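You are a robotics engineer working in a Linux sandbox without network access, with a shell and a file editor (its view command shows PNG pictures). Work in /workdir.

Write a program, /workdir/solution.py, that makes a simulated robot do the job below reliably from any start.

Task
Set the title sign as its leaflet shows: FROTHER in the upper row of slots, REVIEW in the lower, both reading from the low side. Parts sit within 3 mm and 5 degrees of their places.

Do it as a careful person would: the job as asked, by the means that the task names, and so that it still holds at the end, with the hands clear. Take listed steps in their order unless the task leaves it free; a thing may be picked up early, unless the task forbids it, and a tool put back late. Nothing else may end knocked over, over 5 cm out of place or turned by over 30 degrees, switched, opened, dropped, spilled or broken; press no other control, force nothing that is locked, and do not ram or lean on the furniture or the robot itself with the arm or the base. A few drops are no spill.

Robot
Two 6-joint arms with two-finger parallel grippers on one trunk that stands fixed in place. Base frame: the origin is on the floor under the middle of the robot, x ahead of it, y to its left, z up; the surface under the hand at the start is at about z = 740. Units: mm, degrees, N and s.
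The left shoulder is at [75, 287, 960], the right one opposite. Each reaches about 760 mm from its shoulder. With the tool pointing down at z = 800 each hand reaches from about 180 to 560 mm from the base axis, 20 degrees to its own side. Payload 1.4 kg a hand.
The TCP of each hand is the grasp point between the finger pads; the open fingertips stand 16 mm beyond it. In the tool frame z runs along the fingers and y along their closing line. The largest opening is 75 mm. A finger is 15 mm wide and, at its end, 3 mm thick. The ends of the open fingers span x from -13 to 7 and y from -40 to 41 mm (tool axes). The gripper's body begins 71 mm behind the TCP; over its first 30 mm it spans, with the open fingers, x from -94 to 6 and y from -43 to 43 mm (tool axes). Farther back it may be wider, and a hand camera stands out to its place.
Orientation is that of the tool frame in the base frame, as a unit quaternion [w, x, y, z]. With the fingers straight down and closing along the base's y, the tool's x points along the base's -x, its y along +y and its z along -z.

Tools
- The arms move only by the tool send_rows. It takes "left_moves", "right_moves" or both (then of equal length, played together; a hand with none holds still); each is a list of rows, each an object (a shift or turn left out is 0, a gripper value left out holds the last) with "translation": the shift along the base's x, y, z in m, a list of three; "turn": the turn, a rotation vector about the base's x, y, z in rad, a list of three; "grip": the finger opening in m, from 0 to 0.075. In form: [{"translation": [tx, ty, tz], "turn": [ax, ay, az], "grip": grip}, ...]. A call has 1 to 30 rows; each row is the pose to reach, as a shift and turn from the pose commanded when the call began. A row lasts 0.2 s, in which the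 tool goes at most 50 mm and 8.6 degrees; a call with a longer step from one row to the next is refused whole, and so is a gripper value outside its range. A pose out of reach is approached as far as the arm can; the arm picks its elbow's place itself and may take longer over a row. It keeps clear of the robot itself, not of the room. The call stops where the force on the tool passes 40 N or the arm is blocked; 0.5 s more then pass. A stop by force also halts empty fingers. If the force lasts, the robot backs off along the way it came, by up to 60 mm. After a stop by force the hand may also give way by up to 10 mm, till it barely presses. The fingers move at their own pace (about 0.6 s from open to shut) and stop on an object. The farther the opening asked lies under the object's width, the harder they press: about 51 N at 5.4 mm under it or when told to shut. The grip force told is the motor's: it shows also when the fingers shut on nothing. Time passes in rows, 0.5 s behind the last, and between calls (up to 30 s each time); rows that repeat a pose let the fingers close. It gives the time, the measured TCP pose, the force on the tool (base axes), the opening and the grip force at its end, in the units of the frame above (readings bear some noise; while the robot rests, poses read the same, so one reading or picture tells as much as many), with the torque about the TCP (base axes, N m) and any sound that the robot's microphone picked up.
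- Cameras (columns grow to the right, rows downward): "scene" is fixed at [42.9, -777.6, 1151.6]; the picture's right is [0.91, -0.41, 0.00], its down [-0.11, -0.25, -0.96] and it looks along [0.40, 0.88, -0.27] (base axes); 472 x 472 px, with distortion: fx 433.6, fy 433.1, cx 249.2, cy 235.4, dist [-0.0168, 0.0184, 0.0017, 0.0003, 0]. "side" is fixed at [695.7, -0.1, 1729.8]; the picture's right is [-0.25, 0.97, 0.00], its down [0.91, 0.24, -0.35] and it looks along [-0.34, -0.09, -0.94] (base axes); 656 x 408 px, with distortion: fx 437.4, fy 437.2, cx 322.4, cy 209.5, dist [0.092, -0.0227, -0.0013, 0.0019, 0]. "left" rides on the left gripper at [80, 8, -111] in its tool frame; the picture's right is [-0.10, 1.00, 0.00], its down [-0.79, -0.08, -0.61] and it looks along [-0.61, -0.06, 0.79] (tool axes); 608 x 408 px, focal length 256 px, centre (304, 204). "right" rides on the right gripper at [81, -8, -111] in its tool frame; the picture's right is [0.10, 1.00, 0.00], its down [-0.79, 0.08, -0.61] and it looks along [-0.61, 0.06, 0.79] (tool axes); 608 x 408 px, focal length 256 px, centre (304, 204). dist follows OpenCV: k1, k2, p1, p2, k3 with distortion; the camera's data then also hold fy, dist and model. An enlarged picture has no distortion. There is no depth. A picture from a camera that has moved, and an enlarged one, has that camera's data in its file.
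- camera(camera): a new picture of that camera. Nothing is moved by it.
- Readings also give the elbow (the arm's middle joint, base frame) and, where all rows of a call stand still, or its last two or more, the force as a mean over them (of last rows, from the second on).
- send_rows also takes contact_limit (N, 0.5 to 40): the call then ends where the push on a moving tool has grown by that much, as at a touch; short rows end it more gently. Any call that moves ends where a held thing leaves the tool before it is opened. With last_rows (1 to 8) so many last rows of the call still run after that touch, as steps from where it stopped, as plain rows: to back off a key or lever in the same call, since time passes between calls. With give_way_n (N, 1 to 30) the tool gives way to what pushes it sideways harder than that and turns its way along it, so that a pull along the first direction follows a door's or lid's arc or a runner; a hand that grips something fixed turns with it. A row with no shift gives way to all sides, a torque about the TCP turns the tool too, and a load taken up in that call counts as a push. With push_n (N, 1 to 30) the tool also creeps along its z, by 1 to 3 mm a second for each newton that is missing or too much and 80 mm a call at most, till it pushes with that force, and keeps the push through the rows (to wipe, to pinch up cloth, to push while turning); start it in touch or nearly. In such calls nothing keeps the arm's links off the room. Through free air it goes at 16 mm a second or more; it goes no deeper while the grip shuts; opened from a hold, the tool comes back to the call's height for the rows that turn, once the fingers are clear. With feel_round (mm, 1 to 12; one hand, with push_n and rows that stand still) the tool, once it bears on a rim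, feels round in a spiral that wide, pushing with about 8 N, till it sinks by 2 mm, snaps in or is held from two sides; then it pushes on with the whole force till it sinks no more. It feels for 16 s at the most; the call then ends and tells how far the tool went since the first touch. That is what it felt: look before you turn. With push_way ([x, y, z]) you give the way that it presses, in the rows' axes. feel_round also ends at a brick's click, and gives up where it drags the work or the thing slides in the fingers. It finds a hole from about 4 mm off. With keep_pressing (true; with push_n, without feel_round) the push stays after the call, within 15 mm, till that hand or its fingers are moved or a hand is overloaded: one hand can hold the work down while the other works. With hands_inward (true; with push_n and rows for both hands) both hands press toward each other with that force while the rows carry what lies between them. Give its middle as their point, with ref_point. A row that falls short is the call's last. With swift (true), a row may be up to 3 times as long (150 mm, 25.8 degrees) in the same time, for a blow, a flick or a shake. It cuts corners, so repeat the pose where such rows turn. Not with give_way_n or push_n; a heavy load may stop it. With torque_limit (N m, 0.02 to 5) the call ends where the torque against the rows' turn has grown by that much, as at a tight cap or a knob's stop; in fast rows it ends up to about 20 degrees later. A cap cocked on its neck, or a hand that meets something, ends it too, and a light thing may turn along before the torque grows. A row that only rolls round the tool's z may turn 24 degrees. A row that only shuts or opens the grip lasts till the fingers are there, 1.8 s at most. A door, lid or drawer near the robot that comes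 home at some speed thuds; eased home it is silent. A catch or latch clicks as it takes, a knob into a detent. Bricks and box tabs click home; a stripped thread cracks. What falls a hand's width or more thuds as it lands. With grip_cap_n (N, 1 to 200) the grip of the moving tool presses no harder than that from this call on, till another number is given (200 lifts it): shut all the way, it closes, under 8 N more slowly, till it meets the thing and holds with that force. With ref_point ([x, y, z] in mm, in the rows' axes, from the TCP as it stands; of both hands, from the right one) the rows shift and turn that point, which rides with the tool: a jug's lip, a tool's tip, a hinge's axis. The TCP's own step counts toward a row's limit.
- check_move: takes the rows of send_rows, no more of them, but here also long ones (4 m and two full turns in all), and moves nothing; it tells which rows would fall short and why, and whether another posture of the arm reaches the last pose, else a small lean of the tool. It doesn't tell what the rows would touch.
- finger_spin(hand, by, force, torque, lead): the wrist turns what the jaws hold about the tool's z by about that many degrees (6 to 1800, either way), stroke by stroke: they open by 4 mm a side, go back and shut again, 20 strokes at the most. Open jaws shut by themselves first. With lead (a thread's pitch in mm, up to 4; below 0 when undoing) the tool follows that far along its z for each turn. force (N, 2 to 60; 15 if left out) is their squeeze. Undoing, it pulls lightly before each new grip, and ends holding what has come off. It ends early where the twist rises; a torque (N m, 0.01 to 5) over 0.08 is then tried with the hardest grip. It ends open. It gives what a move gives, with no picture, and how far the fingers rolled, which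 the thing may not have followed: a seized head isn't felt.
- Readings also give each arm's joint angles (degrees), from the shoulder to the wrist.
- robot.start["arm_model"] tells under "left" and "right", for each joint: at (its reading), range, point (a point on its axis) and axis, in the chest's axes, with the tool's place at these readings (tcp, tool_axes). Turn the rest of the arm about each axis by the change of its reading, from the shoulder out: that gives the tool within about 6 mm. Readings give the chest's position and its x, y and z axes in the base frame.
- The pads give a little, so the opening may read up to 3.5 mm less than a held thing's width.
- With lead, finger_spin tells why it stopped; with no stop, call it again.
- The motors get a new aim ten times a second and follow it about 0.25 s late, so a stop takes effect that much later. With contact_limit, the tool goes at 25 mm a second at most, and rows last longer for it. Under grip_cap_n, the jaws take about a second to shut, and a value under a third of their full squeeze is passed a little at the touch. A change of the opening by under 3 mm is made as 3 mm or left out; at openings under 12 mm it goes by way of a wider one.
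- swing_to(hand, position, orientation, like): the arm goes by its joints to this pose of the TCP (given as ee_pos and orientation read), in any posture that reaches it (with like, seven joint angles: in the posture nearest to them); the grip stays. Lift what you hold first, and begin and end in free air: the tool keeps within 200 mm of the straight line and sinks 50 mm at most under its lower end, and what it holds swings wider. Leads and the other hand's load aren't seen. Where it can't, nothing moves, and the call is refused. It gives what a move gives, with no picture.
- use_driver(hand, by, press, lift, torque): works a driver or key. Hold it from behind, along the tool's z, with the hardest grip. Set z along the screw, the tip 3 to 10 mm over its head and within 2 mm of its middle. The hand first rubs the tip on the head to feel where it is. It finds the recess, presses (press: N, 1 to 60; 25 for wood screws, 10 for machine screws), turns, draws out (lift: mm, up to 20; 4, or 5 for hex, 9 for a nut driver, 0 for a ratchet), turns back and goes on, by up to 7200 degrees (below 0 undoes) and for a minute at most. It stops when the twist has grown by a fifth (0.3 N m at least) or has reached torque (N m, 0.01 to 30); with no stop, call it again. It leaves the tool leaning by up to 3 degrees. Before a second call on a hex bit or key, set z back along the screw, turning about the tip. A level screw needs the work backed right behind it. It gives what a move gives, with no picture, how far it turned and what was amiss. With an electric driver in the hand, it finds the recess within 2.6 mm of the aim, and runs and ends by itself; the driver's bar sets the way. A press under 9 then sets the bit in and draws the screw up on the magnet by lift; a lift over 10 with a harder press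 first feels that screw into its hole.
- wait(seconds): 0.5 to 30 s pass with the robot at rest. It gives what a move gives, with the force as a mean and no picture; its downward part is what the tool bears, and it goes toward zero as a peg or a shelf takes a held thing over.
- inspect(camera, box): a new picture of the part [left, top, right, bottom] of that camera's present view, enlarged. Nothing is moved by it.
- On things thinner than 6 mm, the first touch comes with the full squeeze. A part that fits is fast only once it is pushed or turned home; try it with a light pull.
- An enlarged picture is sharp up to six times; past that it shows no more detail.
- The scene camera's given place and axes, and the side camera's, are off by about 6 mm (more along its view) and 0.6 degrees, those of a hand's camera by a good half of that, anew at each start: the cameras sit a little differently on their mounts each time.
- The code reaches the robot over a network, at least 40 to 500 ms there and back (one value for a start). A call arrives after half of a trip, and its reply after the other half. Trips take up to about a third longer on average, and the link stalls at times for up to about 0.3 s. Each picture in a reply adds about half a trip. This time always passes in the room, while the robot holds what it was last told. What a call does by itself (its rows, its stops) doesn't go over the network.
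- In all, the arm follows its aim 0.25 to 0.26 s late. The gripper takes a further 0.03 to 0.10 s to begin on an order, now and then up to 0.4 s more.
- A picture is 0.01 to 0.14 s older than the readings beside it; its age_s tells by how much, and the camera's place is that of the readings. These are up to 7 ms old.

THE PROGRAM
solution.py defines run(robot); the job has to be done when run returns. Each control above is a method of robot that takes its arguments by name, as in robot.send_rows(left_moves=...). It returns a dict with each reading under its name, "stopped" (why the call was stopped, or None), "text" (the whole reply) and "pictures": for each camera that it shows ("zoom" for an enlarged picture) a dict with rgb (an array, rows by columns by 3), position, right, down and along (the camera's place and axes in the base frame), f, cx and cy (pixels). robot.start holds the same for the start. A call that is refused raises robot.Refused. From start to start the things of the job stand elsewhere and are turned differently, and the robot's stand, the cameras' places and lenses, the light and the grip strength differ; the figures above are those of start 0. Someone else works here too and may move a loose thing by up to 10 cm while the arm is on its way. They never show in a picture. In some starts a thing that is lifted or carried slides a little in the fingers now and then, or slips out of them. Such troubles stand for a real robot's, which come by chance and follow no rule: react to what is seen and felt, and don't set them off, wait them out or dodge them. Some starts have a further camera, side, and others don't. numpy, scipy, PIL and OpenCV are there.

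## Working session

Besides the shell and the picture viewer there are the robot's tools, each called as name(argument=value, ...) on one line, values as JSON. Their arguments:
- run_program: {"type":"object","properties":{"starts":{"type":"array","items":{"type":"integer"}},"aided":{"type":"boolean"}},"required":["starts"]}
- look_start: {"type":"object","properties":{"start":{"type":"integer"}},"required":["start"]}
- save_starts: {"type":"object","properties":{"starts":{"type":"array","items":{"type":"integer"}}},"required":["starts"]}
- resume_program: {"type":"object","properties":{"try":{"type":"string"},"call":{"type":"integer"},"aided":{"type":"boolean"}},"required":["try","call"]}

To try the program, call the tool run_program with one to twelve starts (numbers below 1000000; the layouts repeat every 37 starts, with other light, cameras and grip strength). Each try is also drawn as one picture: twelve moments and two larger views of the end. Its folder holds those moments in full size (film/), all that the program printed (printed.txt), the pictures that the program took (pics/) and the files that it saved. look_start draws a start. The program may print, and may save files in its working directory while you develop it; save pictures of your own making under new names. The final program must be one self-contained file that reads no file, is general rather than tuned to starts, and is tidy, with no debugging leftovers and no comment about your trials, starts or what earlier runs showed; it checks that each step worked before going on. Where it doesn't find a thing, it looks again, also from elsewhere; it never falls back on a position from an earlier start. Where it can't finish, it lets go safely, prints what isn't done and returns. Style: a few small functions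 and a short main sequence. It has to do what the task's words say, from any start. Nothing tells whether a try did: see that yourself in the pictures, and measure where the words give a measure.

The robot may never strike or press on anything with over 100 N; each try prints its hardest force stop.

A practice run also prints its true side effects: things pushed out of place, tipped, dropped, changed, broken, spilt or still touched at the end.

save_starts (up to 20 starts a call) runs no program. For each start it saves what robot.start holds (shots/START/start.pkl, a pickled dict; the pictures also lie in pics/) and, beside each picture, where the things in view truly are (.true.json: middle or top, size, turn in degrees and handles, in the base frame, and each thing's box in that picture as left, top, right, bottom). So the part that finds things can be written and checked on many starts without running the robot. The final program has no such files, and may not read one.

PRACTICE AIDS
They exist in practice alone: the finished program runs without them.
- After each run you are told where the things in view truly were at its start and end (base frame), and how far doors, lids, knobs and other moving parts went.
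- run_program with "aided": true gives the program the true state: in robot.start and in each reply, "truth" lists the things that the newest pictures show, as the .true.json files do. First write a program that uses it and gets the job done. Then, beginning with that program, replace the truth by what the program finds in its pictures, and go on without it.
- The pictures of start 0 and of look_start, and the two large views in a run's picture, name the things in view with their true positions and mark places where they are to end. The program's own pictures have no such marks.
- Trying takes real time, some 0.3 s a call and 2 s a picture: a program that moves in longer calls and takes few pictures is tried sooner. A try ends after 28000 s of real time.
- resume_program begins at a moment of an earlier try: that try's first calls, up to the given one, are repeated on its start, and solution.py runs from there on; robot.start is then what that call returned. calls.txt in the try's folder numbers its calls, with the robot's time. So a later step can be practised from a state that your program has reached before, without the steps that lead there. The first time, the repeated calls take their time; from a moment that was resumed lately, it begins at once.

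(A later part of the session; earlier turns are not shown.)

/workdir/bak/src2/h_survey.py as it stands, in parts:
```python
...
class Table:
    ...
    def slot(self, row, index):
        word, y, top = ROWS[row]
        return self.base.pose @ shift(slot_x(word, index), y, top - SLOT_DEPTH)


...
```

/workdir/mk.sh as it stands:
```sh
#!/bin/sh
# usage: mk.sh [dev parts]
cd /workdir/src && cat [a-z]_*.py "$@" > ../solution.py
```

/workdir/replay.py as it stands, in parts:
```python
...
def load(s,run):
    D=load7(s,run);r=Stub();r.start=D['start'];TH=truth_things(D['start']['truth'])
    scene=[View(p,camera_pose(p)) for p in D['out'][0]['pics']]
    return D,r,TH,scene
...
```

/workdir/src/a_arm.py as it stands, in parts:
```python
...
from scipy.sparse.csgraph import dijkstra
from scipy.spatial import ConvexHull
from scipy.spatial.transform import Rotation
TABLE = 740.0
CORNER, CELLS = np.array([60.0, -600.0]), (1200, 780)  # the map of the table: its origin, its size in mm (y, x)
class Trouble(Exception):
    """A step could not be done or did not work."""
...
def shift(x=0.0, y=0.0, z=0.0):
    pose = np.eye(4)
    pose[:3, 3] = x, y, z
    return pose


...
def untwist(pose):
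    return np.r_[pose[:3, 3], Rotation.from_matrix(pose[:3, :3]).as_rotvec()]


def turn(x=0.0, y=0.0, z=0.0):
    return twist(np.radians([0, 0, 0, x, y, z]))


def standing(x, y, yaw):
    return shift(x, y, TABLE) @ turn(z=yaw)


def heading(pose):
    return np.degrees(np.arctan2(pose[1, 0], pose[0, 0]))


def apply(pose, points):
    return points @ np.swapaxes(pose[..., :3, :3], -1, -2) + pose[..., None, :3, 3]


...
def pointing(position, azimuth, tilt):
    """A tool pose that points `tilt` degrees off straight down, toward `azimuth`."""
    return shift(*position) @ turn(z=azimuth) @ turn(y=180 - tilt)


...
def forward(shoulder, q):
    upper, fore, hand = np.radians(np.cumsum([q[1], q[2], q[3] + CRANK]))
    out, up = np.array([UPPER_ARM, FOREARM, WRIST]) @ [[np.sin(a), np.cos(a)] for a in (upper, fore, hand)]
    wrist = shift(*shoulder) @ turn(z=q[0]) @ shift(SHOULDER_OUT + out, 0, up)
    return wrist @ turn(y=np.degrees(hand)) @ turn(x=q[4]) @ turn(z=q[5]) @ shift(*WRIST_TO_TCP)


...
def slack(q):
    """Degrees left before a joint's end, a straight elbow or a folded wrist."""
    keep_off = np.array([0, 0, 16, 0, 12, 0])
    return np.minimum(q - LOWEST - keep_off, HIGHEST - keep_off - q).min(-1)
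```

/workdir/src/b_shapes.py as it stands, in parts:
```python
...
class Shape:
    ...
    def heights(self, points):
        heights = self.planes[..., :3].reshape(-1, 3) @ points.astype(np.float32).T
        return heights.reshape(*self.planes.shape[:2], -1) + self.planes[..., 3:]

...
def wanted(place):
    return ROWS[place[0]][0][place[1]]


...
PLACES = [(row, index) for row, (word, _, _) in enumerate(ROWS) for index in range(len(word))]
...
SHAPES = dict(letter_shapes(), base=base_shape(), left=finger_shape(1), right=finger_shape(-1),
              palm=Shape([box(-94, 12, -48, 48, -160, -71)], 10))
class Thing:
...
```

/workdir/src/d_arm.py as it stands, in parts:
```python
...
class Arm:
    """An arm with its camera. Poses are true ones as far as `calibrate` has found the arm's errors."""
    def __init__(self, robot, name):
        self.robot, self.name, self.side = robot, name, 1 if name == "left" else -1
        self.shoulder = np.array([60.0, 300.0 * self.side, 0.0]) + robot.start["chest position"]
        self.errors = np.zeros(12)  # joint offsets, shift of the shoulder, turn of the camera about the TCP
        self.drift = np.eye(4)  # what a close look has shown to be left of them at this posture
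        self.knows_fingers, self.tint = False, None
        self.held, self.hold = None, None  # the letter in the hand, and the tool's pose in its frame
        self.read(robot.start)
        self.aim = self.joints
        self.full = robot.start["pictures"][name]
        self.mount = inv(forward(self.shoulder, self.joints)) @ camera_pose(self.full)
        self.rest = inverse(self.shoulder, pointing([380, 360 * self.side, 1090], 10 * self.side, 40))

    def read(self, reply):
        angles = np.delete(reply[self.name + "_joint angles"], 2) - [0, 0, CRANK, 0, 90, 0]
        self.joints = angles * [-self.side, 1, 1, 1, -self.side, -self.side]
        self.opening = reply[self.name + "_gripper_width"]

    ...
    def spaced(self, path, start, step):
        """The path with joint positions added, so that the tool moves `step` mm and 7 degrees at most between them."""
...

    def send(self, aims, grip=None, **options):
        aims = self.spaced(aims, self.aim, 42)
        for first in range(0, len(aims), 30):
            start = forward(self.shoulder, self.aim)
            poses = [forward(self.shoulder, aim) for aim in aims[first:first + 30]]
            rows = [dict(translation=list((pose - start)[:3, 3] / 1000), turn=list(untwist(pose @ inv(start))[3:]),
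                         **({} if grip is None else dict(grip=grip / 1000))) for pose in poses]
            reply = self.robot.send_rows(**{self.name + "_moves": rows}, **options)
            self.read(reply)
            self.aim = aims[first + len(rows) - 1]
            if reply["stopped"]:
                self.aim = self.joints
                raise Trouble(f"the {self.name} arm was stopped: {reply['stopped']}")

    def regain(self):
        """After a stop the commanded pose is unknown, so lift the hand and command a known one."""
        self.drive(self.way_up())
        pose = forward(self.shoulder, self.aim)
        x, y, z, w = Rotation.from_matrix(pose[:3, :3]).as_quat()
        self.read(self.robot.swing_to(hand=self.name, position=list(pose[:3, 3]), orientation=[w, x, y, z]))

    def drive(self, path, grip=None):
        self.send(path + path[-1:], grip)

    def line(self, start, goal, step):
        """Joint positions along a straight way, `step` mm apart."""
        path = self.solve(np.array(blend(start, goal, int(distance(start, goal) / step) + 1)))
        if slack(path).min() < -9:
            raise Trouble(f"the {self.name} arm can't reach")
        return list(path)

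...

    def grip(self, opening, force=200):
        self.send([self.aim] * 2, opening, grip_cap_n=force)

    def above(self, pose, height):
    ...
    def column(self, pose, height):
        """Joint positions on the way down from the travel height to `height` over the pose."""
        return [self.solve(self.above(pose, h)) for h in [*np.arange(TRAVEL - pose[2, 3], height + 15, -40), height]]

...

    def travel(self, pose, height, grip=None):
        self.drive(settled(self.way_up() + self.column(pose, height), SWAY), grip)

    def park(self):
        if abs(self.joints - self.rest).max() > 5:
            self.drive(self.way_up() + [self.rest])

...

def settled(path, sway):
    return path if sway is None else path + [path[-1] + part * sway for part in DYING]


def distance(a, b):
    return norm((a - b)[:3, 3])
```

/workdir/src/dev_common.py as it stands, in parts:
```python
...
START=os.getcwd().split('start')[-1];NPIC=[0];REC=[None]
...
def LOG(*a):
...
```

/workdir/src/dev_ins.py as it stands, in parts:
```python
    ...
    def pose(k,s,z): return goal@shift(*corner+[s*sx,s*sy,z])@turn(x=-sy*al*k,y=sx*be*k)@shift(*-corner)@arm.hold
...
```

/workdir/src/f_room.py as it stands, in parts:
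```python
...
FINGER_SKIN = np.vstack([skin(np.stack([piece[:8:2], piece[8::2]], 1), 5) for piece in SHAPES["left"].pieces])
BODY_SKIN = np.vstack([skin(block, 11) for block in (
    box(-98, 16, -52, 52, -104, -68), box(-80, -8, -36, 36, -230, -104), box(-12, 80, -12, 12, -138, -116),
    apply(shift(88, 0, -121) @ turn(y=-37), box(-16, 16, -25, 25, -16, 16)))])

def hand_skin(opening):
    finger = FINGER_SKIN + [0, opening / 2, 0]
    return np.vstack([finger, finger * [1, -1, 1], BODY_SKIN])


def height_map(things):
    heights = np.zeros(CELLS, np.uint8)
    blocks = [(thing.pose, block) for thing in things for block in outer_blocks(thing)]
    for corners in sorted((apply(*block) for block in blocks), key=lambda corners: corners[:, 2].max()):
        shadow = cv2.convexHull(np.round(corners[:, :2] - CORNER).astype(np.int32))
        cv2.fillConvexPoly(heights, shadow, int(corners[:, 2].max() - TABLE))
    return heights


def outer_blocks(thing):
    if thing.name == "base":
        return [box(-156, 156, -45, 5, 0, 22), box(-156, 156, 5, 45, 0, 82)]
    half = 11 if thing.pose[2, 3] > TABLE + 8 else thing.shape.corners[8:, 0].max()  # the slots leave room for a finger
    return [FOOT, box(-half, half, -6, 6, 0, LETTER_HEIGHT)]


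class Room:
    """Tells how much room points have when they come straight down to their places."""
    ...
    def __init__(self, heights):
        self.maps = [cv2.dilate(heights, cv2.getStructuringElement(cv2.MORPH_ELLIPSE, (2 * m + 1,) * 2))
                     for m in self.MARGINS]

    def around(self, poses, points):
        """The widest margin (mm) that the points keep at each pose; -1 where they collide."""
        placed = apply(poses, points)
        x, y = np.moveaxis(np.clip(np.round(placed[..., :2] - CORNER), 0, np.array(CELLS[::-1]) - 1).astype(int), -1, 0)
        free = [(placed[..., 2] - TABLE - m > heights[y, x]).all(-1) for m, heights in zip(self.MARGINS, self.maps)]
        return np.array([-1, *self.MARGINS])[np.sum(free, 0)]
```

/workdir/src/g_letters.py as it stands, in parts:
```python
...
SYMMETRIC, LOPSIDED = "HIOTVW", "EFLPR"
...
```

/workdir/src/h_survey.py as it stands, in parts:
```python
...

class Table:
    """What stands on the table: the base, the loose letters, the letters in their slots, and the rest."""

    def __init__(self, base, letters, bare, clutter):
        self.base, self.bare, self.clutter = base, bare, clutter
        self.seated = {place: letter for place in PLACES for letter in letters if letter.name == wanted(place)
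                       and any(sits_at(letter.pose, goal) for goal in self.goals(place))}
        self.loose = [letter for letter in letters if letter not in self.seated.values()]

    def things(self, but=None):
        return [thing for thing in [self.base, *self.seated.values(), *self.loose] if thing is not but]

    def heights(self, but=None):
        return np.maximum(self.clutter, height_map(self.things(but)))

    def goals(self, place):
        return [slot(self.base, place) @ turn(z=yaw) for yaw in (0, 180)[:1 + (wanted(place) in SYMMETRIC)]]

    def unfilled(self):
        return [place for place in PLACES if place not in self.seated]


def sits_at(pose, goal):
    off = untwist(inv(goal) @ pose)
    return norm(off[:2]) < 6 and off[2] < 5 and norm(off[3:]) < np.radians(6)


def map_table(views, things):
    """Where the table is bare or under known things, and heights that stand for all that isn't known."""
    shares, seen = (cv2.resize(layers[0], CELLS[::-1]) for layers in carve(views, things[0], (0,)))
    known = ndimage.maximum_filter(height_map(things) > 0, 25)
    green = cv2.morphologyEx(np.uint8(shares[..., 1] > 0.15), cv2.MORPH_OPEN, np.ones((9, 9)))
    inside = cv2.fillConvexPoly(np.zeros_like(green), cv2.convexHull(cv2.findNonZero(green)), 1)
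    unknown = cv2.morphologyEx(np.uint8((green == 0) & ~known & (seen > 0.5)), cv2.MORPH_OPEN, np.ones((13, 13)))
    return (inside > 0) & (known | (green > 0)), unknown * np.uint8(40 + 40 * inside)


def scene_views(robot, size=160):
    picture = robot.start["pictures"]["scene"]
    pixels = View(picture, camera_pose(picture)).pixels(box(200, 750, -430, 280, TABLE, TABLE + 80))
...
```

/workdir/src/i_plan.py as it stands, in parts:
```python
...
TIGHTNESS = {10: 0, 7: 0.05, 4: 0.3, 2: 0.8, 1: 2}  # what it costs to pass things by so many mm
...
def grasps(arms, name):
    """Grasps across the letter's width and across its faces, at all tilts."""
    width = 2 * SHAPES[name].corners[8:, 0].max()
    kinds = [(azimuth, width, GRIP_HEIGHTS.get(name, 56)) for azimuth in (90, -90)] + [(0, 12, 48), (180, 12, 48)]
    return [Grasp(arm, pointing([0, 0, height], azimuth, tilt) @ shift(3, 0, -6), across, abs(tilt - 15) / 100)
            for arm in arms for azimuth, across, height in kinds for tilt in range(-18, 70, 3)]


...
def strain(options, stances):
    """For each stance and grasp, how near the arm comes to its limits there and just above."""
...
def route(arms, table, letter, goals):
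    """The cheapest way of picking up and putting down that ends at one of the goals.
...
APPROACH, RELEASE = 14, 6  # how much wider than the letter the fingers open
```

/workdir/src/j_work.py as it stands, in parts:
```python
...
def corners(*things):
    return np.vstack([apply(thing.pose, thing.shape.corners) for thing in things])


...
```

View /workdir/v/a.jpg

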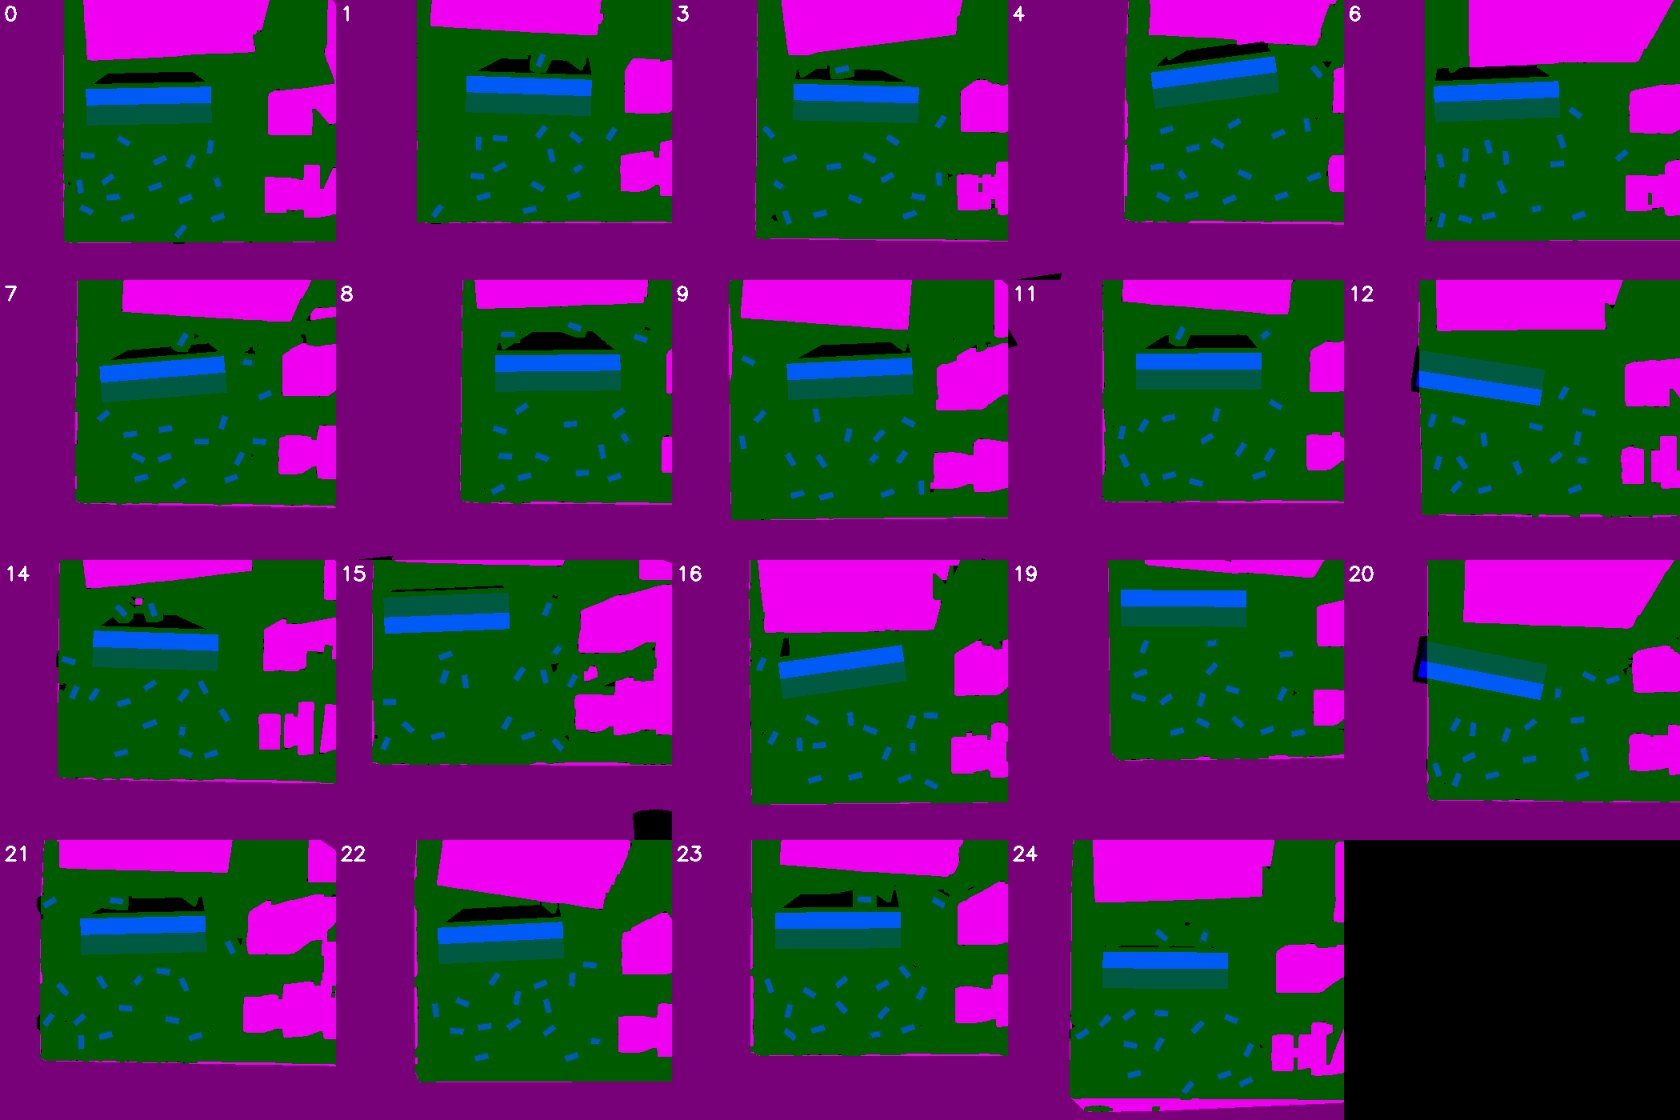

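```bash
cd /workdir; cat > src/dev_chk.py <<'E'

def dev(robot):
    arms=[Arm(robot,h) for h in('left','right')];rng=np.random.default_rng(int(START));out=[]
    for a in arms: a.park()
    while len(out)<450:
        a=arms[len(out)%2]
        P=pointing([rng.uniform(220,340),rng.uniform(-340,340),rng.choice([760,802])],rng.uniform(-180,180),rng.uniform(-45,66))
        if a.slack(P)<1 or a.slack(shift(z=25)@P)<1 or apply(P,BODY_SKIN)[:,2].min()<745 or apply(P,BODY_SKIN)[:,0].min()>170: continue
        path=a.spaced(a.column(P,0),a.aim,80);path=path[::-1][::len(path)//20+1][::-1]
        start=forward(a.shoulder,a.aim)
        rows=[dict(translation=list((p-start)[:3,3]/1000),turn=list(untwist(p@inv(start))[3:])) for p in [forward(a.shoulder,q) for q in path]]
        r=robot.check_move(**{a.name+'_moves':rows});out.append((a.name,P,len(rows),r['text']))
    LOG(r.keys());pickle.dump(out,open('chk.pkl','wb'))
E
./mk.sh dev_common.py dev_chk.py
```

```text
(no output)
```

run_program(starts=[6], aided=true)

```text
start 6: the program ran to its end; ended at 92 s after 452 calls; force stops 0; side effects: none; picture: runs/022_start6/film.png
truly, at the start (base frame, mm): stepped sign base middle [565.0, -26.0, 781.0], turned -88.0 degrees; f letter block middle [536.0, -222.0, 771.0], turned 54.0 degrees; r letter block middle [432.0, 52.0, 771.0], turned -5.0 degrees; o letter block middle [272.0, 53.0, 771.0], turned 76.0 degrees; t letter block middle [430.0, -338.0, 771.0], turned 133.0 degrees; h letter block middle [418.0, 115.0, 771.0], turned 14.0 degrees; e letter block middle [425.0, -48.0, 771.0], turned 3.0 degrees; r letter block middle [352.0, -37.0, 771.0], turned 24.0 degrees; r letter block middle [369.0, 61.0, 771.0], turned 169.0 degrees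; e letter block middle [465.0, -187.0, 771.0], turned -160.0 degrees; v letter block middle [409.0, -176.0, 771.0], turned -86.0 degrees; i letter block middle [297.0, -124.0, 771.0], turned 101.0 degrees; e letter block middle [453.0, -5.0, 771.0], turned 15.0 degrees; w letter block middle [269.0, 113.0, 771.0], turned 167.0 degrees; orange t-shirt middle [310.0, 445.0, 749.0], its own corners (two of the hem, then the upper outer ends) [[338.0, 460.0, 748.0], [416.0, 539.0, 755.0], [390.0, 220.0, 741.0], [411.0, 512.0, 748.0]], the middle of its top edge [434.0, 475.0, 742.0], 46% lying open; l letter block middle [280.0, -230.0, 771.0], turned -71.0 degrees
truly, at the end (base frame, mm): stepped sign base middle [565.0, -26.0, 781.0], turned -88.0 degrees; f letter block middle [536.0, -222.0, 771.0], turned 54.0 degrees; r letter block middle [432.0, 52.0, 771.0], turned -5.0 degrees; o letter block middle [272.0, 53.0, 771.0], turned 76.0 degrees; t letter block middle [430.0, -338.0, 771.0], turned 133.0 degrees; h letter block middle [418.0, 115.0, 771.0], turned 14.0 degrees; e letter block middle [425.0, -48.0, 771.0], turned 3.0 degrees; r letter block middle [352.0, -37.0, 771.0], turned 24.0 degrees; r letter block middle [369.0, 61.0, 771.0], turned 169.0 degrees; e letter block middle [465.0, -187.0, 771.0], turned -160.0 degrees; v letter block middle [409.0, -176.0, 771.0], turned -86.0 degrees; i letter block middle [297.0, -124.0, 771.0], turned 101.0 degrees; e letter block middle [453.0, -5.0, 771.0], turned 15.0 degrees; w letter block middle [269.0, 113.0, 771.0], turned 167.0 degrees; address label middle [505.0, -410.0, 815.0], turned -90.0 degrees; tamper box middle [335.0, -375.0, 760.0], turned 0.0 degrees
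```

```bash
cd /workdir; cat runs/022_start6/log.txt | cut -c1-300; python3 - <<'E'
import pickle,re,collections
o=pickle.load(open('runs/022_start6/chk.pkl','rb'))
c=collections.Counter(re.sub(r'[\d.]+','#',t)[:130].replace('left','X').replace('right','X') for *_,t in o)
for k,v in c.most_common(7): print(v,k)
print(next(t for *_,t in o if 'body' in t)[:600])
E
```

```text
452 dict_keys(['stopped', 'text', 'right hand would fall short', 'truth', 'pictures'])
211 every row is in reach
85 X hand would fall short: row # (row #: the arm would meet the robot's body; short by # mm and # degrees; no clear posture reac
70 X hand would fall short: row # (row #: the arm would meet the robot's body; short by # mm and # degrees; no clear posture reach
25 X hand would fall short: row #, # (row #: the arm would meet the robot's body; short by # mm and # degrees; no clear posture re
21 X hand would fall short: row #, # (row #: the arm would meet the robot's body; short by # mm and # degrees; no clear posture r
5 X hand would fall short: row #, #, # (row #: joint # at its end (# is at the shoulder); short by # mm and # degrees; no clear p
4 X hand would fall short: row #, #, # (row #: the arm would meet the robot's body; short by # mm and # degrees; no clear postur
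left hand would fall short: row 14 (row 14: the arm would meet the robot's body; short by 21.0 mm and 0.0 degrees; no clear posture reaches the last pose from here; it does with the tool turned by [-6.0, 14.0, 0.0] degrees about the base axes)
```

```bash
cd /workdir; cat > t34.py <<'E'
from core import *
import pickle
o=pickle.load(open('runs/022_start6/chk.pkl','rb'))
im=np.full((1000,900,3),255,np.uint8)
rows=[]
for name,P,n,t in o:
    bad='body' in t
    cam=apply(P,np.array([[88,0,-121.]]))[0];pts=apply(P,BODY_SKIN);k=pts[:,0].argmin()
    rows.append((bad,name=='left',*cam,*pts[k],np.degrees(np.arccos(-P[2,2]))))
    if 'joint' in t and not bad: continue
    cv2.circle(im,(int(450-cam[1]),int(330-cam[0]*1.3)),3,(0,0,255) if bad else (0,160,0),-1)
    cv2.circle(im,(int(100+cam[0]*2.5),int(980-(cam[2]-740)*2)),3,(0,0,255) if bad else (0,160,0),-1)
for x in range(0,251,50): cv2.line(im,(0,int(330-x*1.3)),(900,int(330-x*1.3)),(200,200,200));cv2.line(im,(100+int(x*2.5),500),(100+int(x*2.5),1000),(200,200,200))
for z in range(0,251,50): cv2.line(im,(0,980-z*2),(900,980-z*2),(200,200,200))
cv2.imwrite('v/a.jpg',im)
E
python3 t34.py
```

```text
(no output)
```

View /workdir/v/a.jpg

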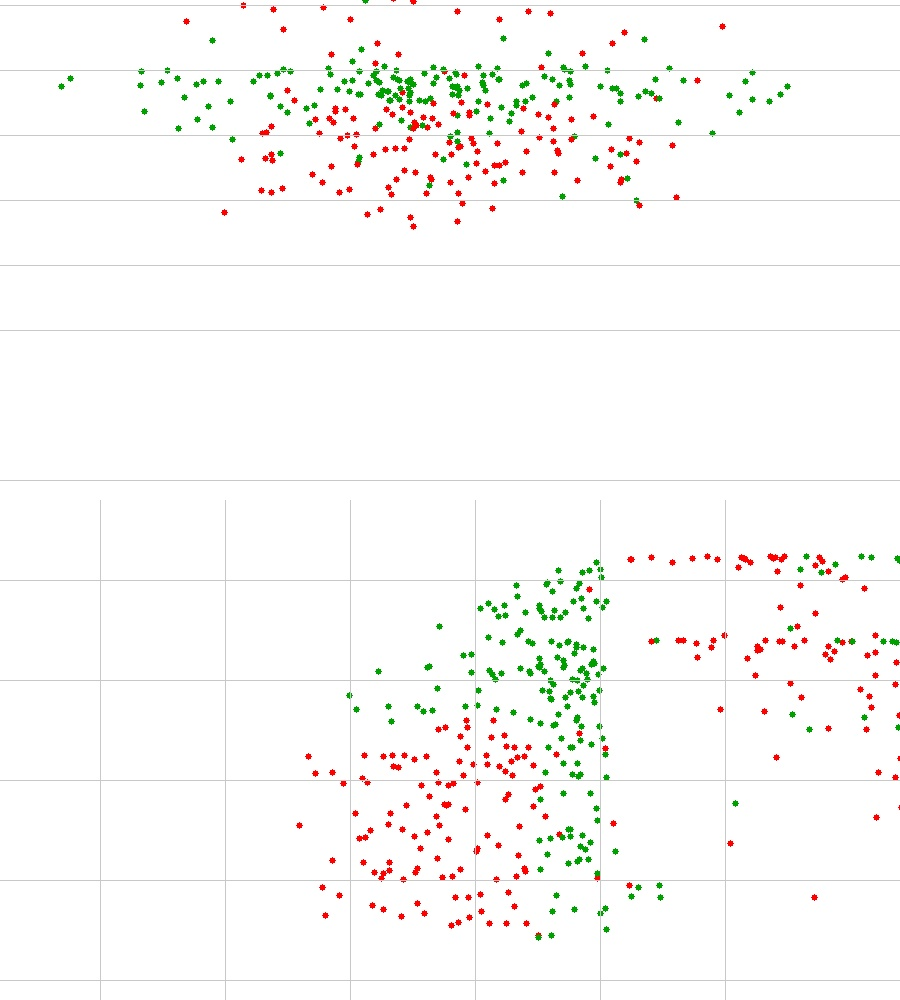

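```bash
cd /workdir; cat > t34.py <<'E'
from core import *
import pickle
o=[x for x in pickle.load(open('runs/022_start6/chk.pkl','rb')) if 'joint' not in x[3]]
bad=np.array(['body' in x[3] for x in o]);pts=apply(np.array([x[1] for x in o]),hand_skin(46))
print(len(o),bad.sum())
for x0 in (150,160,170,180,190):
    print(x0,*['%d:%d/%d'%(h,(bad&~(hit:=((pts[...,0]<x0)&(pts[...,2]<740+h)).any(1))).sum(),(~bad&hit).sum()) for h in(100,120,140,160,180,220)])
hit=((pts[...,0]<170)&(pts[...,2]<740+140)).any(1)
for x,p in zip(np.array(o,object)[bad&~hit][:12],pts[bad&~hit]): print(x[0],x[1][:3,3],x[1][:3,2],x[1][:3,0],p[p[:,0].argmin()],x[3][60:130])
E
python3 t34.py
```

```text
432 217
150 100:67/10 120:49/21 140:43/39 160:39/57 180:38/77 220:37/93
160 100:48/25 120:22/46 140:15/73 160:15/99 180:15/124 220:15/143
170 100:34/47 120:7/74 140:0/116 160:0/157 180:0/192 220:0/210
180 100:22/62 120:2/93 140:0/137 160:0/173 180:0/203 220:0/215
190 100:7/82 120:0/120 140:0/156 160:0/182 180:0/209 220:0/215
```

```bash
cd /workdir; python3 - <<'E'
def sub(f,a,b):
    s=open('src/'+f).read(); assert s.count(a)==1,(f,a,s.count(a)); open('src/'+f,'w').write(s.replace(a,b))
sub('f_room.py','''    heights = np.zeros(CELLS, np.uint8)
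''','''    heights = np.zeros(CELLS, np.uint8)
    heights[:, :STAND_FRONT - int(CORNER[0])] = STAND_HEIGHT
''')
sub('f_room.py','''def hand_skin(opening):''','''STAND_FRONT, STAND_HEIGHT = 175, 145  # the robot keeps its hands out of this block


def hand_skin(opening):''')
sub('f_room.py','''        self.maps = [cv2.dilate(heights,''','''        heights = np.where(heights > 0, heights, np.int16(-5))  # the fingertips may brush the table
        self.maps = [cv2.dilate(heights,''')
E
cat > t35.py <<'E'
from core import *
import pickle,time
class R_: start=pickle.load(open('/workdir/runs/020_start0/start.pkl','rb'))
TB=pickle.load(open('/workdir/cache/tables.pkl','rb'))
def get(k):
    D=TB[k];return [Arm(R_,n) for n in('left','right')],Table(Thing('base',D['base']),[Thing(*l) for l in D['letters']],D['bare'],D['clutter'])
if __name__=='__main__':
  for k in sorted(TB)[int(sys.argv[1])::2]:
    arms,T=get(k);t=time.time();line=[]
    for p in PLACES:
        c=wanted(p);res=[(route(arms,T,l,T.goals(p)),l) for l in T.loose if l.name==c]
        (cost,g,to),l=min(res,key=lambda x:x[0][0]);line.append('%s%.0f'%(c,cost)+('(%.0f,%.0f,%.0f)'%(*l.pose[:2,3],heading(l.pose)) if cost>7.5 else ''))
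        T.loose.remove(l);T.seated[p]=Thing(c,T.goals(p)[0])
    print(k,'%.0f'%T.base.pose[0,3],'REV'*int(heading(T.base.pose)>0),*line,'%.0fs'%(time.time()-t),flush=True)
E
export OMP_NUM_THREADS=1; (python3 t35.py 0 > o0 & python3 t35.py 1 > o1; wait); sort -n o0 o1
```

```text
0 554  F2 R4 O5 T3 H3 E3 R5 R3 E3 V3 I2 E5 W4 16s
1 579  F5 R3 O5 T3 H3 E3 R3 R2 E3 Vinf(668,-153,157) I2 E5 W2 12s
2 596 REV F2 R2 O3 T3 H3 E3 R3 Rinf(510,-53,122) Einf(321,-155,-36) Vinf(493,-101,-173) Iinf(444,-321,-162) Einf(374,-216,-92) Winf(448,60,33) 16s
3 560  F5 R3 O3 T3 H3 E3 R5 R5 E3 Vinf(646,-66,-78) I2 E2 W2 12s
4 613  F5 R5 O3 T3 H3 E3 R5 R5 E3 V3 I2 E3 W3 12s
5 617  F3 R5 O3 T3 H3 E3 R5 R5 E3 V3 I2 E2 W2 16s
6 565  F5 R3 O5 T4 H3 E3 R3 R3 E3 V3 I4 E2 W2 14s
7 571  F5 R3 Oinf(670,-98,-30) T4 H3 E3 R3 R4 E4 V3 I2 E3 W2 11s
8 587  F7 R3 O3 T3 H5 E3 R5 R4 Einf(683,-70,90) V2 I2 Einf(702,-238,-109) W2 11s
9 572  F5 R3 O3 T3 Hinf(618,168,62) E3 R3 R2 E3 V3 I2 E3 W4 14s
10 540  F5 R3 O3 T3 H3 E3 R5 Rinf(632,-56,130) E2 V2 I2 E3 W2 10s
11 590  F5 R3 O5 T3 H3 E3 R3 R5 E3 Vinf(686,-72,155) Iinf(682,-285,132) E2 W2 10s
12 573 REV F3 R3 O3 T3 H3 E3 R5 R7 Einf(536,-189,-30) Vinf(375,-171,-51) Iinf(368,-237,-96) Einf(423,-225,169) Winf(362,64,35) 12s
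13 490  F3 R2 O3 T4 H2 E3 R2 R4 E4 Vinf(596,40,-70) I2 Einf(591,-49,24) W2 10s
14 592  F3 R5 O5 T3 H3 E3 R6 Rinf(694,-23,18) E4 V3 I2 Einf(692,56,45) W2 12s
15 686 REV F5 R6 O4 T3 H3 E5 R6 Rinf(696,-169,158) Einf(464,225,90) Vinf(358,-195,-137) Iinf(594,-194,-35) Einf(401,179,-131) Winf(534,-100,147) 12s
16 539  F2 R3 O3 T8(558,136,157) H5 E3 R3 R5 E3 V2 I2 E4 W2 13s
17 604 REV F4 R3 O3 T3 H3 E3 R5 Rinf(654,72,-153) Einf(511,-368,71) Vinf(396,-298,-177) Iinf(568,79,34) Einf(344,-175,-143) Winf(364,-112,-120) 16s
18 609  F3 R5 O5 T5 H3 E3 R5 R4 E3 V2 I2 E5 W3 17s
19 698  F6 Rinf(414,-215,46) Oinf(412,-128,-117) T6 H5 E4 R5 Rinf(602,18,159) E6 V3 I3 E5 W3 46s
20 543 REV F6 R2 O2 T3 H3 E3 R2 R3 Einf(326,46,-63) Vinf(418,-225,-86) Iinf(485,-176,177) Einf(408,-107,129) Winf(382,-47,161) 8s
21 581  F4 R5 O6 T4 H5 E3 Rinf(663,235,121) Rinf(667,68,-98) E3 V3 I2 E5 W5 12s
22 561  F5 R4 O5 T3 H3 E3 R3 R2 E5 V3 I3 E5 W2 12s
23 593  F3 R5 O5 T5 H3 E4 R5 R4 E5 V3 I4 Einf(671,-122,-91) W3 10s
24 493  F2 R2 O3 T3 Hinf(581,-25,-131) E3 R3 R7 E5 V2 Iinf(578,-132,-22) E7 W2 16s
25 624  F5 R3 O5 T3 H3 E3 R3 R4 E5 V3 I2 E6 W3 17s
```

```bash
cd /workdir; cat > t36.py <<'E'
from t35 import *
for k in sorted(TB):
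    arms,T=get(k)
    for l in T.loose:
        if l.name in 'PL' or l.pose[0,3]<T.base.pose[0,3]-40: continue
        G=grasps(arms,l.name);room=Room(T.heights(but=l));line=[]
        for d in (0,10,-10,20,-20,30,-30,40,-40):
            st=(l.pose@turn(z=d))[None];c=strain(G,st)[0];bestc=(np.inf,'')
            for j in np.flatnonzero(np.isfinite(c)):
                g=G[j]
                if g.width>12 and abs(d)>10: continue
                m=room.around(st[0]@g.hold,hand_skin(g.width+APPROACH+(30*abs(np.sin(np.radians(d))) if g.width==12 else 0)))
                bestc=min(bestc,(c[j]+TIGHTNESS.get(m,np.inf),'%s%d/%d'%('f' if g.width==12 else 's',np.degrees(np.arccos(-g.hold[2,2]))+.5,m)))
            line.append('%d:%.1f%s'%(d,*bestc) if bestc[1] and bestc[0]<9 else '')
            if d==0 and bestc[0]<3.2: break
        else: print(k,l.name,'(%.0f,%.0f,%.0f)'%(*l.pose[:2,3],heading(l.pose)),'rel',(inv(T.base.pose)@l.pose)[:2,3].round(),*[x for x in line if x])
E
OMP_NUM_THREADS=1 python3 t36.py
```

```text
1 V (668,-153,157) rel [27. 90.] 20:2.6f36/2
3 V (646,-66,-78) rel [-36.  84.] -10:2.5s39/2
7 O (670,-98,-30) rel [58. 95.] 40:2.8f39/2
9 H (618,168,62) rel [-251.   58.] -10:1.8f48/7 -20:1.3f45/10 -30:1.3f36/7 -40:1.3f39/7
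10 R (632,-56,130) rel [26. 92.]
11 V (686,-72,155) rel [-46.  96.]
11 I (682,-285,132) rel [167.  91.] 20:1.7f42/4 30:1.6f42/4 40:1.8f36/4
14 R (694,-23,18) rel [-10. 102.]
14 E (692,56,45) rel [-89.  96.]
15 R (696,-169,158) rel [-251.   -0.] 10:3.8f42/2 20:2.5f42/2 30:2.4f42/2 40:1.9f42/4
16 T (558,136,157) rel [-198.   48.] 0:3.4f51/1 -10:1.6s24/7
21 R (663,235,121) rel [-232.   87.] 10:2.2s51/2
21 R (667,68,-98) rel [-65.  87.]
23 E (671,-122,-91) rel [67. 77.]
24 H (581,-25,-131) rel [-10.  88.] -40:2.1f30/2
```

```bash
cd /workdir; cat > t37.py <<'E'
from t35 import *
for k,c,xy in [(10,'R',(632,-56)),(11,'V',(686,-72)),(14,'R',(694,-23)),(14,'E',(692,56)),(21,'R',(667,68)),(23,'E',(671,-122)),(7,'O',(670,-98)),(24,'H',(581,-25))]:
    arms,T=get(k);l=min(T.loose,key=lambda l:norm(l.pose[:2,3]-xy));G=grasps(arms,l.name);H=T.heights(but=l);res=[]
    for d in (0,15,-15,30,-30):
        st=(l.pose@turn(z=d))[None];cs=strain(G,st)[0]
        for j in np.flatnonzero(np.isfinite(cs)):
            g=G[j]
            if g.width>12 and d: continue
            sk=hand_skin(g.width+APPROACH+30*abs(np.sin(np.radians(d))));p=apply(st[0]@g.hold,sk)
            h=H[np.clip(np.round(p[:,1]-CORNER[1]),0,1199).astype(int),np.clip(np.round(p[:,0]-CORNER[0]),0,779).astype(int)]
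            pen=h-(p[:,2]-TABLE);i=pen.argmax();res.append((round(pen[i],1),d,g.arm.name[0],int(g.width),int(np.degrees(np.arccos(-g.hold[2,2]))+.5),int(h[i]),sk[i].round().astype(int).tolist()))
    print(k,c,*sorted(res)[:3])
E
OMP_NUM_THREADS=1 python3 t37.py | sed 's/np.float64//g'
```

```text
10 R ((9.2), 0, 'r', 32, 36, 82, [8, 39, -31]) ((12.8), 30, 'r', 12, 45, 82, [8, -39, -35]) ((13.7), 0, 'r', 32, 39, 82, [8, 38, -28])
11 V ((2.4), 30, 'r', 12, 45, 82, [9, 22, -51]) ((7.5), 30, 'r', 12, 48, 82, [9, 39, -47]) ((10.0), 30, 'r', 12, 51, 82, [9, 25, -47])
14 R ((8.4), -15, 'r', 12, 54, 82, [10, 19, -55]) ((10.0), 0, 'r', 12, 51, 82, [9, 32, -47]) ((12.6), 0, 'r', 12, 54, 82, [9, 28, -47])
14 E ((12.2), 0, 'l', 32, 51, 62, [110, -5, -124]) ((19.0), -30, 'l', 12, 57, 82, [8, 34, -39]) ((21.2), 0, 'l', 32, 54, 62, [110, -5, -124])
21 R ((7.1), 0, 'l', 32, 42, 82, [8, -27, -39]) ((11.8), 0, 'l', 32, 45, 82, [8, -37, -35]) ((13.7), 0, 'l', 32, 48, 82, [8, -29, -35])
23 E ((3.9), 0, 'r', 32, 39, 82, [8, -24, -31]) ((5.6), 0, 'r', 32, 42, 82, [8, 24, -31]) ((9.9), 0, 'r', 32, 45, 82, [8, -24, -28])
7 O ((-0.1), 30, 'r', 12, 42, 82, [9, -36, -51]) ((2.4), 30, 'r', 12, 45, 82, [9, -22, -51]) ((7.5), 30, 'r', 12, 48, 82, [9, -36, -47])
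24 H ((-4.4), -30, 'r', 12, 27, 82, [9, 38, -43]) ((-1.0), 0, 'r', 12, 27, 82, [8, 33, -39]) ((0.7), -30, 'r', 12, 30, 82, [8, 40, -39])
```

```bash
cd /workdir; cp -r src bak/src3; python3 - <<'E'
def sub(f,a,b):
    s=open('src/'+f).read(); assert s.count(a)==1,(f,a,s.count(a)); open('src/'+f,'w').write(s.replace(a,b))
sub('a_arm.py','import ConvexHull','import ConvexHull, KDTree')
sub('a_arm.py','''def heading(pose):''','''def stands(pose):
    return pose[2, 2] > 0.98


def heading(pose):''')
s=open('src/d_arm.py').read()
a=s.index('    def send(');b=s.index('    def regain')
s=s[:a]+'''    def rows(self, aims, grip):
        start = forward(self.shoulder, self.aim)
        return [dict(translation=list((pose - start)[:3, 3] / 1000), turn=list(untwist(pose @ inv(start))[3:]),
                     **({} if grip is None else dict(grip=grip / 1000)))
                for pose in (forward(self.shoulder, aim) for aim in aims)]

'''+s[b:]
s=s.replace('''        self.send(path + path[-1:], grip)''','''        play({self: self.spaced(path + path[-1:], self.aim, 42)}, grip)''')
s=s.replace('''    def grip(self, opening, force=200):
        self.send([self.aim] * 2, opening, grip_cap_n=force)
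''','''    def grip(self, opening):
        self.drive([self.aim], min(opening, 75))
''')
s=s.replace('''    def travel(self, pose, height, grip=None):
''','''    def travel(self, pose, height, grip=None):
        self.target = pose
''')
s=s.replace('''        self.read(robot.start)
''','''        self.target, self.shunned = None, []  # where the tool was last sent, and where that went wrong
        self.read(robot.start)
''')
s=s.replace('''def settled(path, sway):''','''def play(paths, grip=None):
    """Moves one arm, or both in step, through joint positions."""
    arms = list(paths)
    for first in range(0, len(paths[arms[0]]), 30):
        parts = {arm: path[first:first + 30] for arm, path in paths.items()}
        reply = arms[0].robot.send_rows(**{arm.name + "_moves": arm.rows(parts[arm], grip) for arm in arms})
        fault = reply["stopped"] or "out of reach" in reply["text"] and "out of reach"
        for arm in arms:
            arm.read(reply)
            arm.aim = arm.joints if fault else parts[arm][-1]
        if fault:
            raise Trouble(f"a move ended early: {fault}")


def settled(path, sway):''')
open('src/d_arm.py','w').write(s)

s=open('src/h_survey.py').read()
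a=s.index('class Table');b=s.index('def sits_at')
s=s[:a]+'''class Table:
    """What stands on the table: the base, the letters in their slots, the loose letters, and the rest."""

    def __init__(self, base, letters, bare, clutter):
        self.base, self.bare, self.clutter, self.seated, self.loose = base, bare, clutter, {}, []
        for letter in letters:
            self.add(letter)

    def add(self, letter):
        for place in PLACES:
            if letter.name == wanted(place) and any(sits_at(letter.pose, goal) for goal in self.goals(place)):
                self.seated[place] = letter
                return
        self.loose.append(letter)

    def things(self, but=None):
        return [thing for thing in [self.base, *self.seated.values(), *self.loose] if thing is not but]

    def heights(self, but=None):
        return np.maximum(self.clutter, height_map(self.things(but)))

    def goals(self, place):
        return [slot(self.base, place) @ turn(z=yaw) for yaw in (0, 180)[:1 + (wanted(place) in SYMMETRIC)]]

    def unfilled(self):
        return [place for place in PLACES if place not in self.seated]

    def movable(self):
        """The loose letters that belong in the sign; the spare ones have to stay where they are."""
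        return [letter for letter in self.loose if letter.name in map(wanted, self.unfilled())]

    def cleared(self, filled=()):
        """The table as it would be without the movable letters, and with more places filled."""
        letters = [thing for thing in self.things(self.base) if thing not in self.movable()]
        return Table(self.base, letters + [Thing(wanted(place), slot(self.base, place)) for place in filled],
                     self.bare, self.clutter)


'''+s[b:]
s=s.replace('''    return (inside > 0) & (known | (green > 0)), unknown * np.uint8(40 + 40 * inside)''',
'''    by_base = ndimage.maximum_filter(height_map(things[:1]) > 0, 91)
    return (inside > 0) & (known | (green > 0)), unknown * np.where(inside, 80, 40 * ~by_base).astype(np.uint8)''')
s=s.replace('''        return np.maximum(self.clutter, height_map(self.things(but)))''','''        heights = np.maximum(self.clutter, height_map(self.things(but)))
        heights[:, :STAND_FRONT - int(CORNER[0])] = STAND_HEIGHT
        return heights''')
open('src/h_survey.py','w').write(s)
sub('f_room.py','''    heights[:, :STAND_FRONT - int(CORNER[0])] = STAND_HEIGHT
''','')
sub('f_room.py','''    half = 11 if thing.pose[2, 3] > TABLE + 8 else thing.shape.corners[8:, 0].max()  # the slots leave room for a finger
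''','''    in_slot = thing.pose[2, 3] > TABLE + 8 and stands(thing.pose)
    half = 11 if in_slot else thing.shape.corners[:, 0].max()  # the slots leave room for a finger
''')
sub('f_room.py','''def hand_skin(opening):
    finger = FINGER_SKIN + [0, opening / 2, 0]''','''def hand_skin(opening):
    finger = FINGER_SKIN + [0, min(opening, 75) / 2, 0]''')
E
cat > src/i_plan.py <<'E'


# ---------------------------------------------------------------- planning

GRIP_HEIGHTS = dict(L=20, O=45, R=49, P=49, H=54, V=59, W=59)  # where a letter is widest; the top bar for the others
THICKNESS = 12
APPROACH, RELEASE = 14, 6  # how much wider than the letter the fingers open
TIGHTNESS = {10: 0, 7: 0.05, 4: 0.3, 2: 0.8, 1: 2, 0: 4}  # what it costs to pass things by so many mm
LYING = [shift(z=8) @ turn(x=angle) @ shift(z=-31) for angle in (93.7, -93.7)]


class Grasp:
    """`hold` is the tool's pose in the letter's frame."""

    def __init__(self, arm, hold, width, cost):
        self.arm, self.hold, self.width, self.cost = arm, hold, width, cost


class Stance:
    """A pose at which a letter is gripped or let go, and by how much the fingers open there."""

    def __init__(self, pose, cost=0.0, play=APPROACH, askew=False):
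        self.pose, self.cost, self.play, self.askew = pose, cost, play, askew


def grasps(arms, name, fallen=False):
    """Grasps across the letter's width and across its faces, at all tilts."""
    width, height = 2 * SHAPES[name].corners[8:, 0].max(), GRIP_HEIGHTS.get(name, 56)
    kinds = [(90, width, height), (-90, width, height), (0, THICKNESS, min(height, 50)), (180, THICKNESS, min(height, 50))]
    if fallen:
        ways = [(tilt, 0, shift(z=-13.5)) for tilt in range(-135, 136, 5)]
    else:
        ways = [(tilt, rise * np.sin(np.radians(tilt)), shift(3, 0, -6))
                for rise, least in ((0, -18), (13, 18)) for tilt in range(least, 70, 3)]
    return [Grasp(arm, pointing([0, 0, height + rise], azimuth, tilt) @ depth, across, 0.6 * (rise > 0))
            for arm in arms for azimuth, across, height in kinds for tilt, rise, depth in ways]


def starts(letter):
    """The letter as it is, and turned by as much as closing fingers set straight."""
    ways = [Stance(letter.pose), Stance(letter.pose, 2, RELEASE)]
    if stands(letter.pose):
        ways += [Stance(letter.pose @ turn(z=yaw), abs(yaw) / 12, APPROACH + abs(yaw) / 2, True) for yaw in (-35, -24, -12, 12, 24, 35)]
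    else:
        ways += [Stance(shift(z=rise) @ letter.pose, rise / 2) for rise in (2, 4)]
    return ways


def slot_stances(table, place):
    return [Stance(goal, 0, RELEASE) for goal in table.goals(place)]


def free_stances(table, letter, attitudes=(np.eye(4),), least_gap=34):
    """Stances on bare table, cheaper where there is more room and near the letter."""
    gaps = ndimage.distance_transform_edt(table.bare & (table.heights(but=letter) == 0))
    spots = [(x, y, gaps[int(y - CORNER[1]), int(x - CORNER[0])]) for x in range(240, 541, 25) for y in range(-350, 301, 25)]
    return [Stance(standing(x, y, yaw) @ attitude, max(least_gap + 21 - gap, 0) / 30 + distance(standing(x, y, 0), letter.pose) / 1000)
            for x, y, gap in spots if gap > least_gap for yaw in range(0, 360, 30) for attitude in attitudes]


def strain(arm, tools):
    """What tool poses cost for being near the arm's limits, much tilted, or like ones that failed."""
    ease = np.minimum(arm.slack(tools), arm.slack(shift(z=25) @ tools))
    costs = 1 + 2 * np.exp(-np.maximum(ease, 0) / 7) + abs(np.degrees(np.arccos(-tools[:, 2, 2].clip(-1, 1))) - 20) / 100
    for pose in arm.shunned:
        costs += 1.5 * (norm((tools - pose)[:, :3, 3], axis=1) < 25) * (tools[:, :3, 2] @ pose[:3, 2] > 0.97)
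    return np.where(ease > 1, costs, np.inf)


def efforts(options, stances):
    """The cost of each grasp at each stance, as far as the arms are concerned."""
    poses, costs, askew = map(np.array, zip(*[(stance.pose, stance.cost, stance.askew) for stance in stances]))
    return np.transpose([strain(grasp.arm, poses @ grasp.hold) + grasp.cost + np.where(askew & (grasp.width > THICKNESS), np.inf, costs)
                         for grasp in options])


def with_room(room, options, stance, costs):
    """Adds to the grasps' costs at a stance what their lack of room costs."""
    return [cost + TIGHTNESS.get(room.around(stance.pose @ grasp.hold, hand_skin(grasp.width + stance.play)), np.inf)
            if np.isfinite(cost) else cost for grasp, cost in zip(options, costs)]


def least_cost(arms, room, name, stances):
    options = grasps(arms, name)
    return min(min(with_room(room, options, *pair)) for pair in zip(stances, efforts(options, stances)))


def route(arms, table, letter, goals):
    """The cheapest way to one of the goals: its cost, and stances and grasps by turns (None if there is no way)."""
    fallen = not stands(letter.pose)
    options, room, firsts = grasps(arms, letter.name, fallen), Room(table.heights(but=letter)), starts(letter)
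    stances = firsts + goals + (free_stances(table, letter, LYING, 48) if fallen else free_stances(table, letter))
    costs, nodes, checked = efforts(options, stances), stances + options, set()
    while goals:
        rows, columns = np.nonzero(np.isfinite(costs))
        graph = csr_array((costs[rows, columns], (rows, columns + len(stances))), (len(nodes),) * 2)
        totals, before, _ = dijkstra(graph, False, len(firsts) + np.arange(len(goals)), True, min_only=True)
        chain = [totals[:len(firsts)].argmin()]
        while before[chain[-1]] >= 0:
            chain.append(before[chain[-1]])
        if len(chain) == 1:
            break
        if checked.issuperset(chain[::2]):
            return totals[chain[0]], [nodes[i] for i in chain]
        for row in {*range(len(firsts)), *chain[::2]} - checked:
            checked.add(row)
            costs[row] = with_room(room, options, stances[row], costs[row])
    return np.inf, None


def best_route(arms, table, letters, goals):
    """The letter that is brought to one of the goals most cheaply, and its way."""
    routes = [(*route(arms, table, letter, goals), letter) for letter in letters]
    _, way, letter = min(routes, key=lambda found: found[0], default=(0, None, None))
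    return letter, way
E
cat > t38.py <<'E'
from t35 import *
for k in sorted(TB)[int(sys.argv[1])::2]:
    arms,T=get(k);t=time.time();line=[]
    full,empty=Room(T.cleared(PLACES).heights()),Room(T.cleared().heights())
    for l in T.movable():
        c=least_cost(arms,full,l.name,starts(l))
        if c>4: line.append('%s(%.0f,%.0f) full %.1f empty %.1f now %.1f;'%(l.name,*l.pose[:2,3],c,least_cost(arms,empty,l.name,starts(l)),least_cost(arms,Room(T.heights(l)),l.name,starts(l))))
    cs=['%.1f'%least_cost(arms,Room(T.cleared(PLACES[:i]).heights()),wanted(p),slot_stances(T,p)) for i,p in enumerate(PLACES)]
    print(k,'%.0f'%T.base.pose[0,3],'REV'*int(heading(T.base.pose)>0),*(cs if max(map(float,cs))>2.2 else []),*line,'%.0fs'%(time.time()-t),flush=True)
E
export OMP_NUM_THREADS=1; (python3 t38.py 0 > o0 & python3 t38.py 1 > o1; wait); sort -n o0 o1
```

```text
0 554  11s
1 579  V(668,-153) full inf empty 3.5 now 3.5; 10s
2 596 REV 1.1 1.4 1.4 1.4 1.4 1.5 1.5 inf inf 6.0 inf inf inf 9s
3 560  V(646,-66) full inf empty 2.3 now 2.3; 6s
4 613  9s
5 617  6s
6 565  9s
7 571  O(670,-98) full inf empty 5.3 now 5.3; 8s
8 587  E(683,-70) full inf empty 2.3 now 2.3; E(702,-238) full inf empty 1.6 now 1.6; 10s
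9 572  10s
10 540  R(632,-56) full inf empty 7.3 now 7.3; 11s
11 590  V(686,-72) full inf empty 4.8 now 4.8; I(682,-285) full inf empty 3.3 now 3.3; 9s
12 573 REV 1.0 1.2 1.5 1.5 1.4 1.4 1.4 2.1 inf inf inf inf 6.3 10s
13 490  E(591,-49) full 4.0 empty 1.2 now 1.2; 9s
14 592  R(694,-23) full inf empty 5.5 now 5.5; E(692,56) full inf empty 9.2 now inf; 10s
15 686 REV 1.4 1.8 1.7 1.7 1.6 1.6 1.5 inf inf inf inf inf inf 7s
16 539  12s
17 604 REV 1.1 1.4 1.4 1.4 1.5 1.5 1.6 inf inf 7.1 inf inf inf 8s
18 609  11s
19 698  1.6 3.3 2.0 1.8 1.8 1.7 1.7 1.4 1.7 1.7 1.3 1.6 1.6 7s
20 543 REV 1.0 1.1 1.2 1.3 1.4 1.3 1.3 1.7 5.1 inf inf inf 2.6 12s
21 581  R(667,68) full inf empty 6.4 now 6.4; 9s
22 561  12s
23 593  E(671,-122) full inf empty 4.5 now 4.5; 10s
24 493  H(581,-25) full inf empty 3.7 now 3.7; 12s
25 624  8s
```

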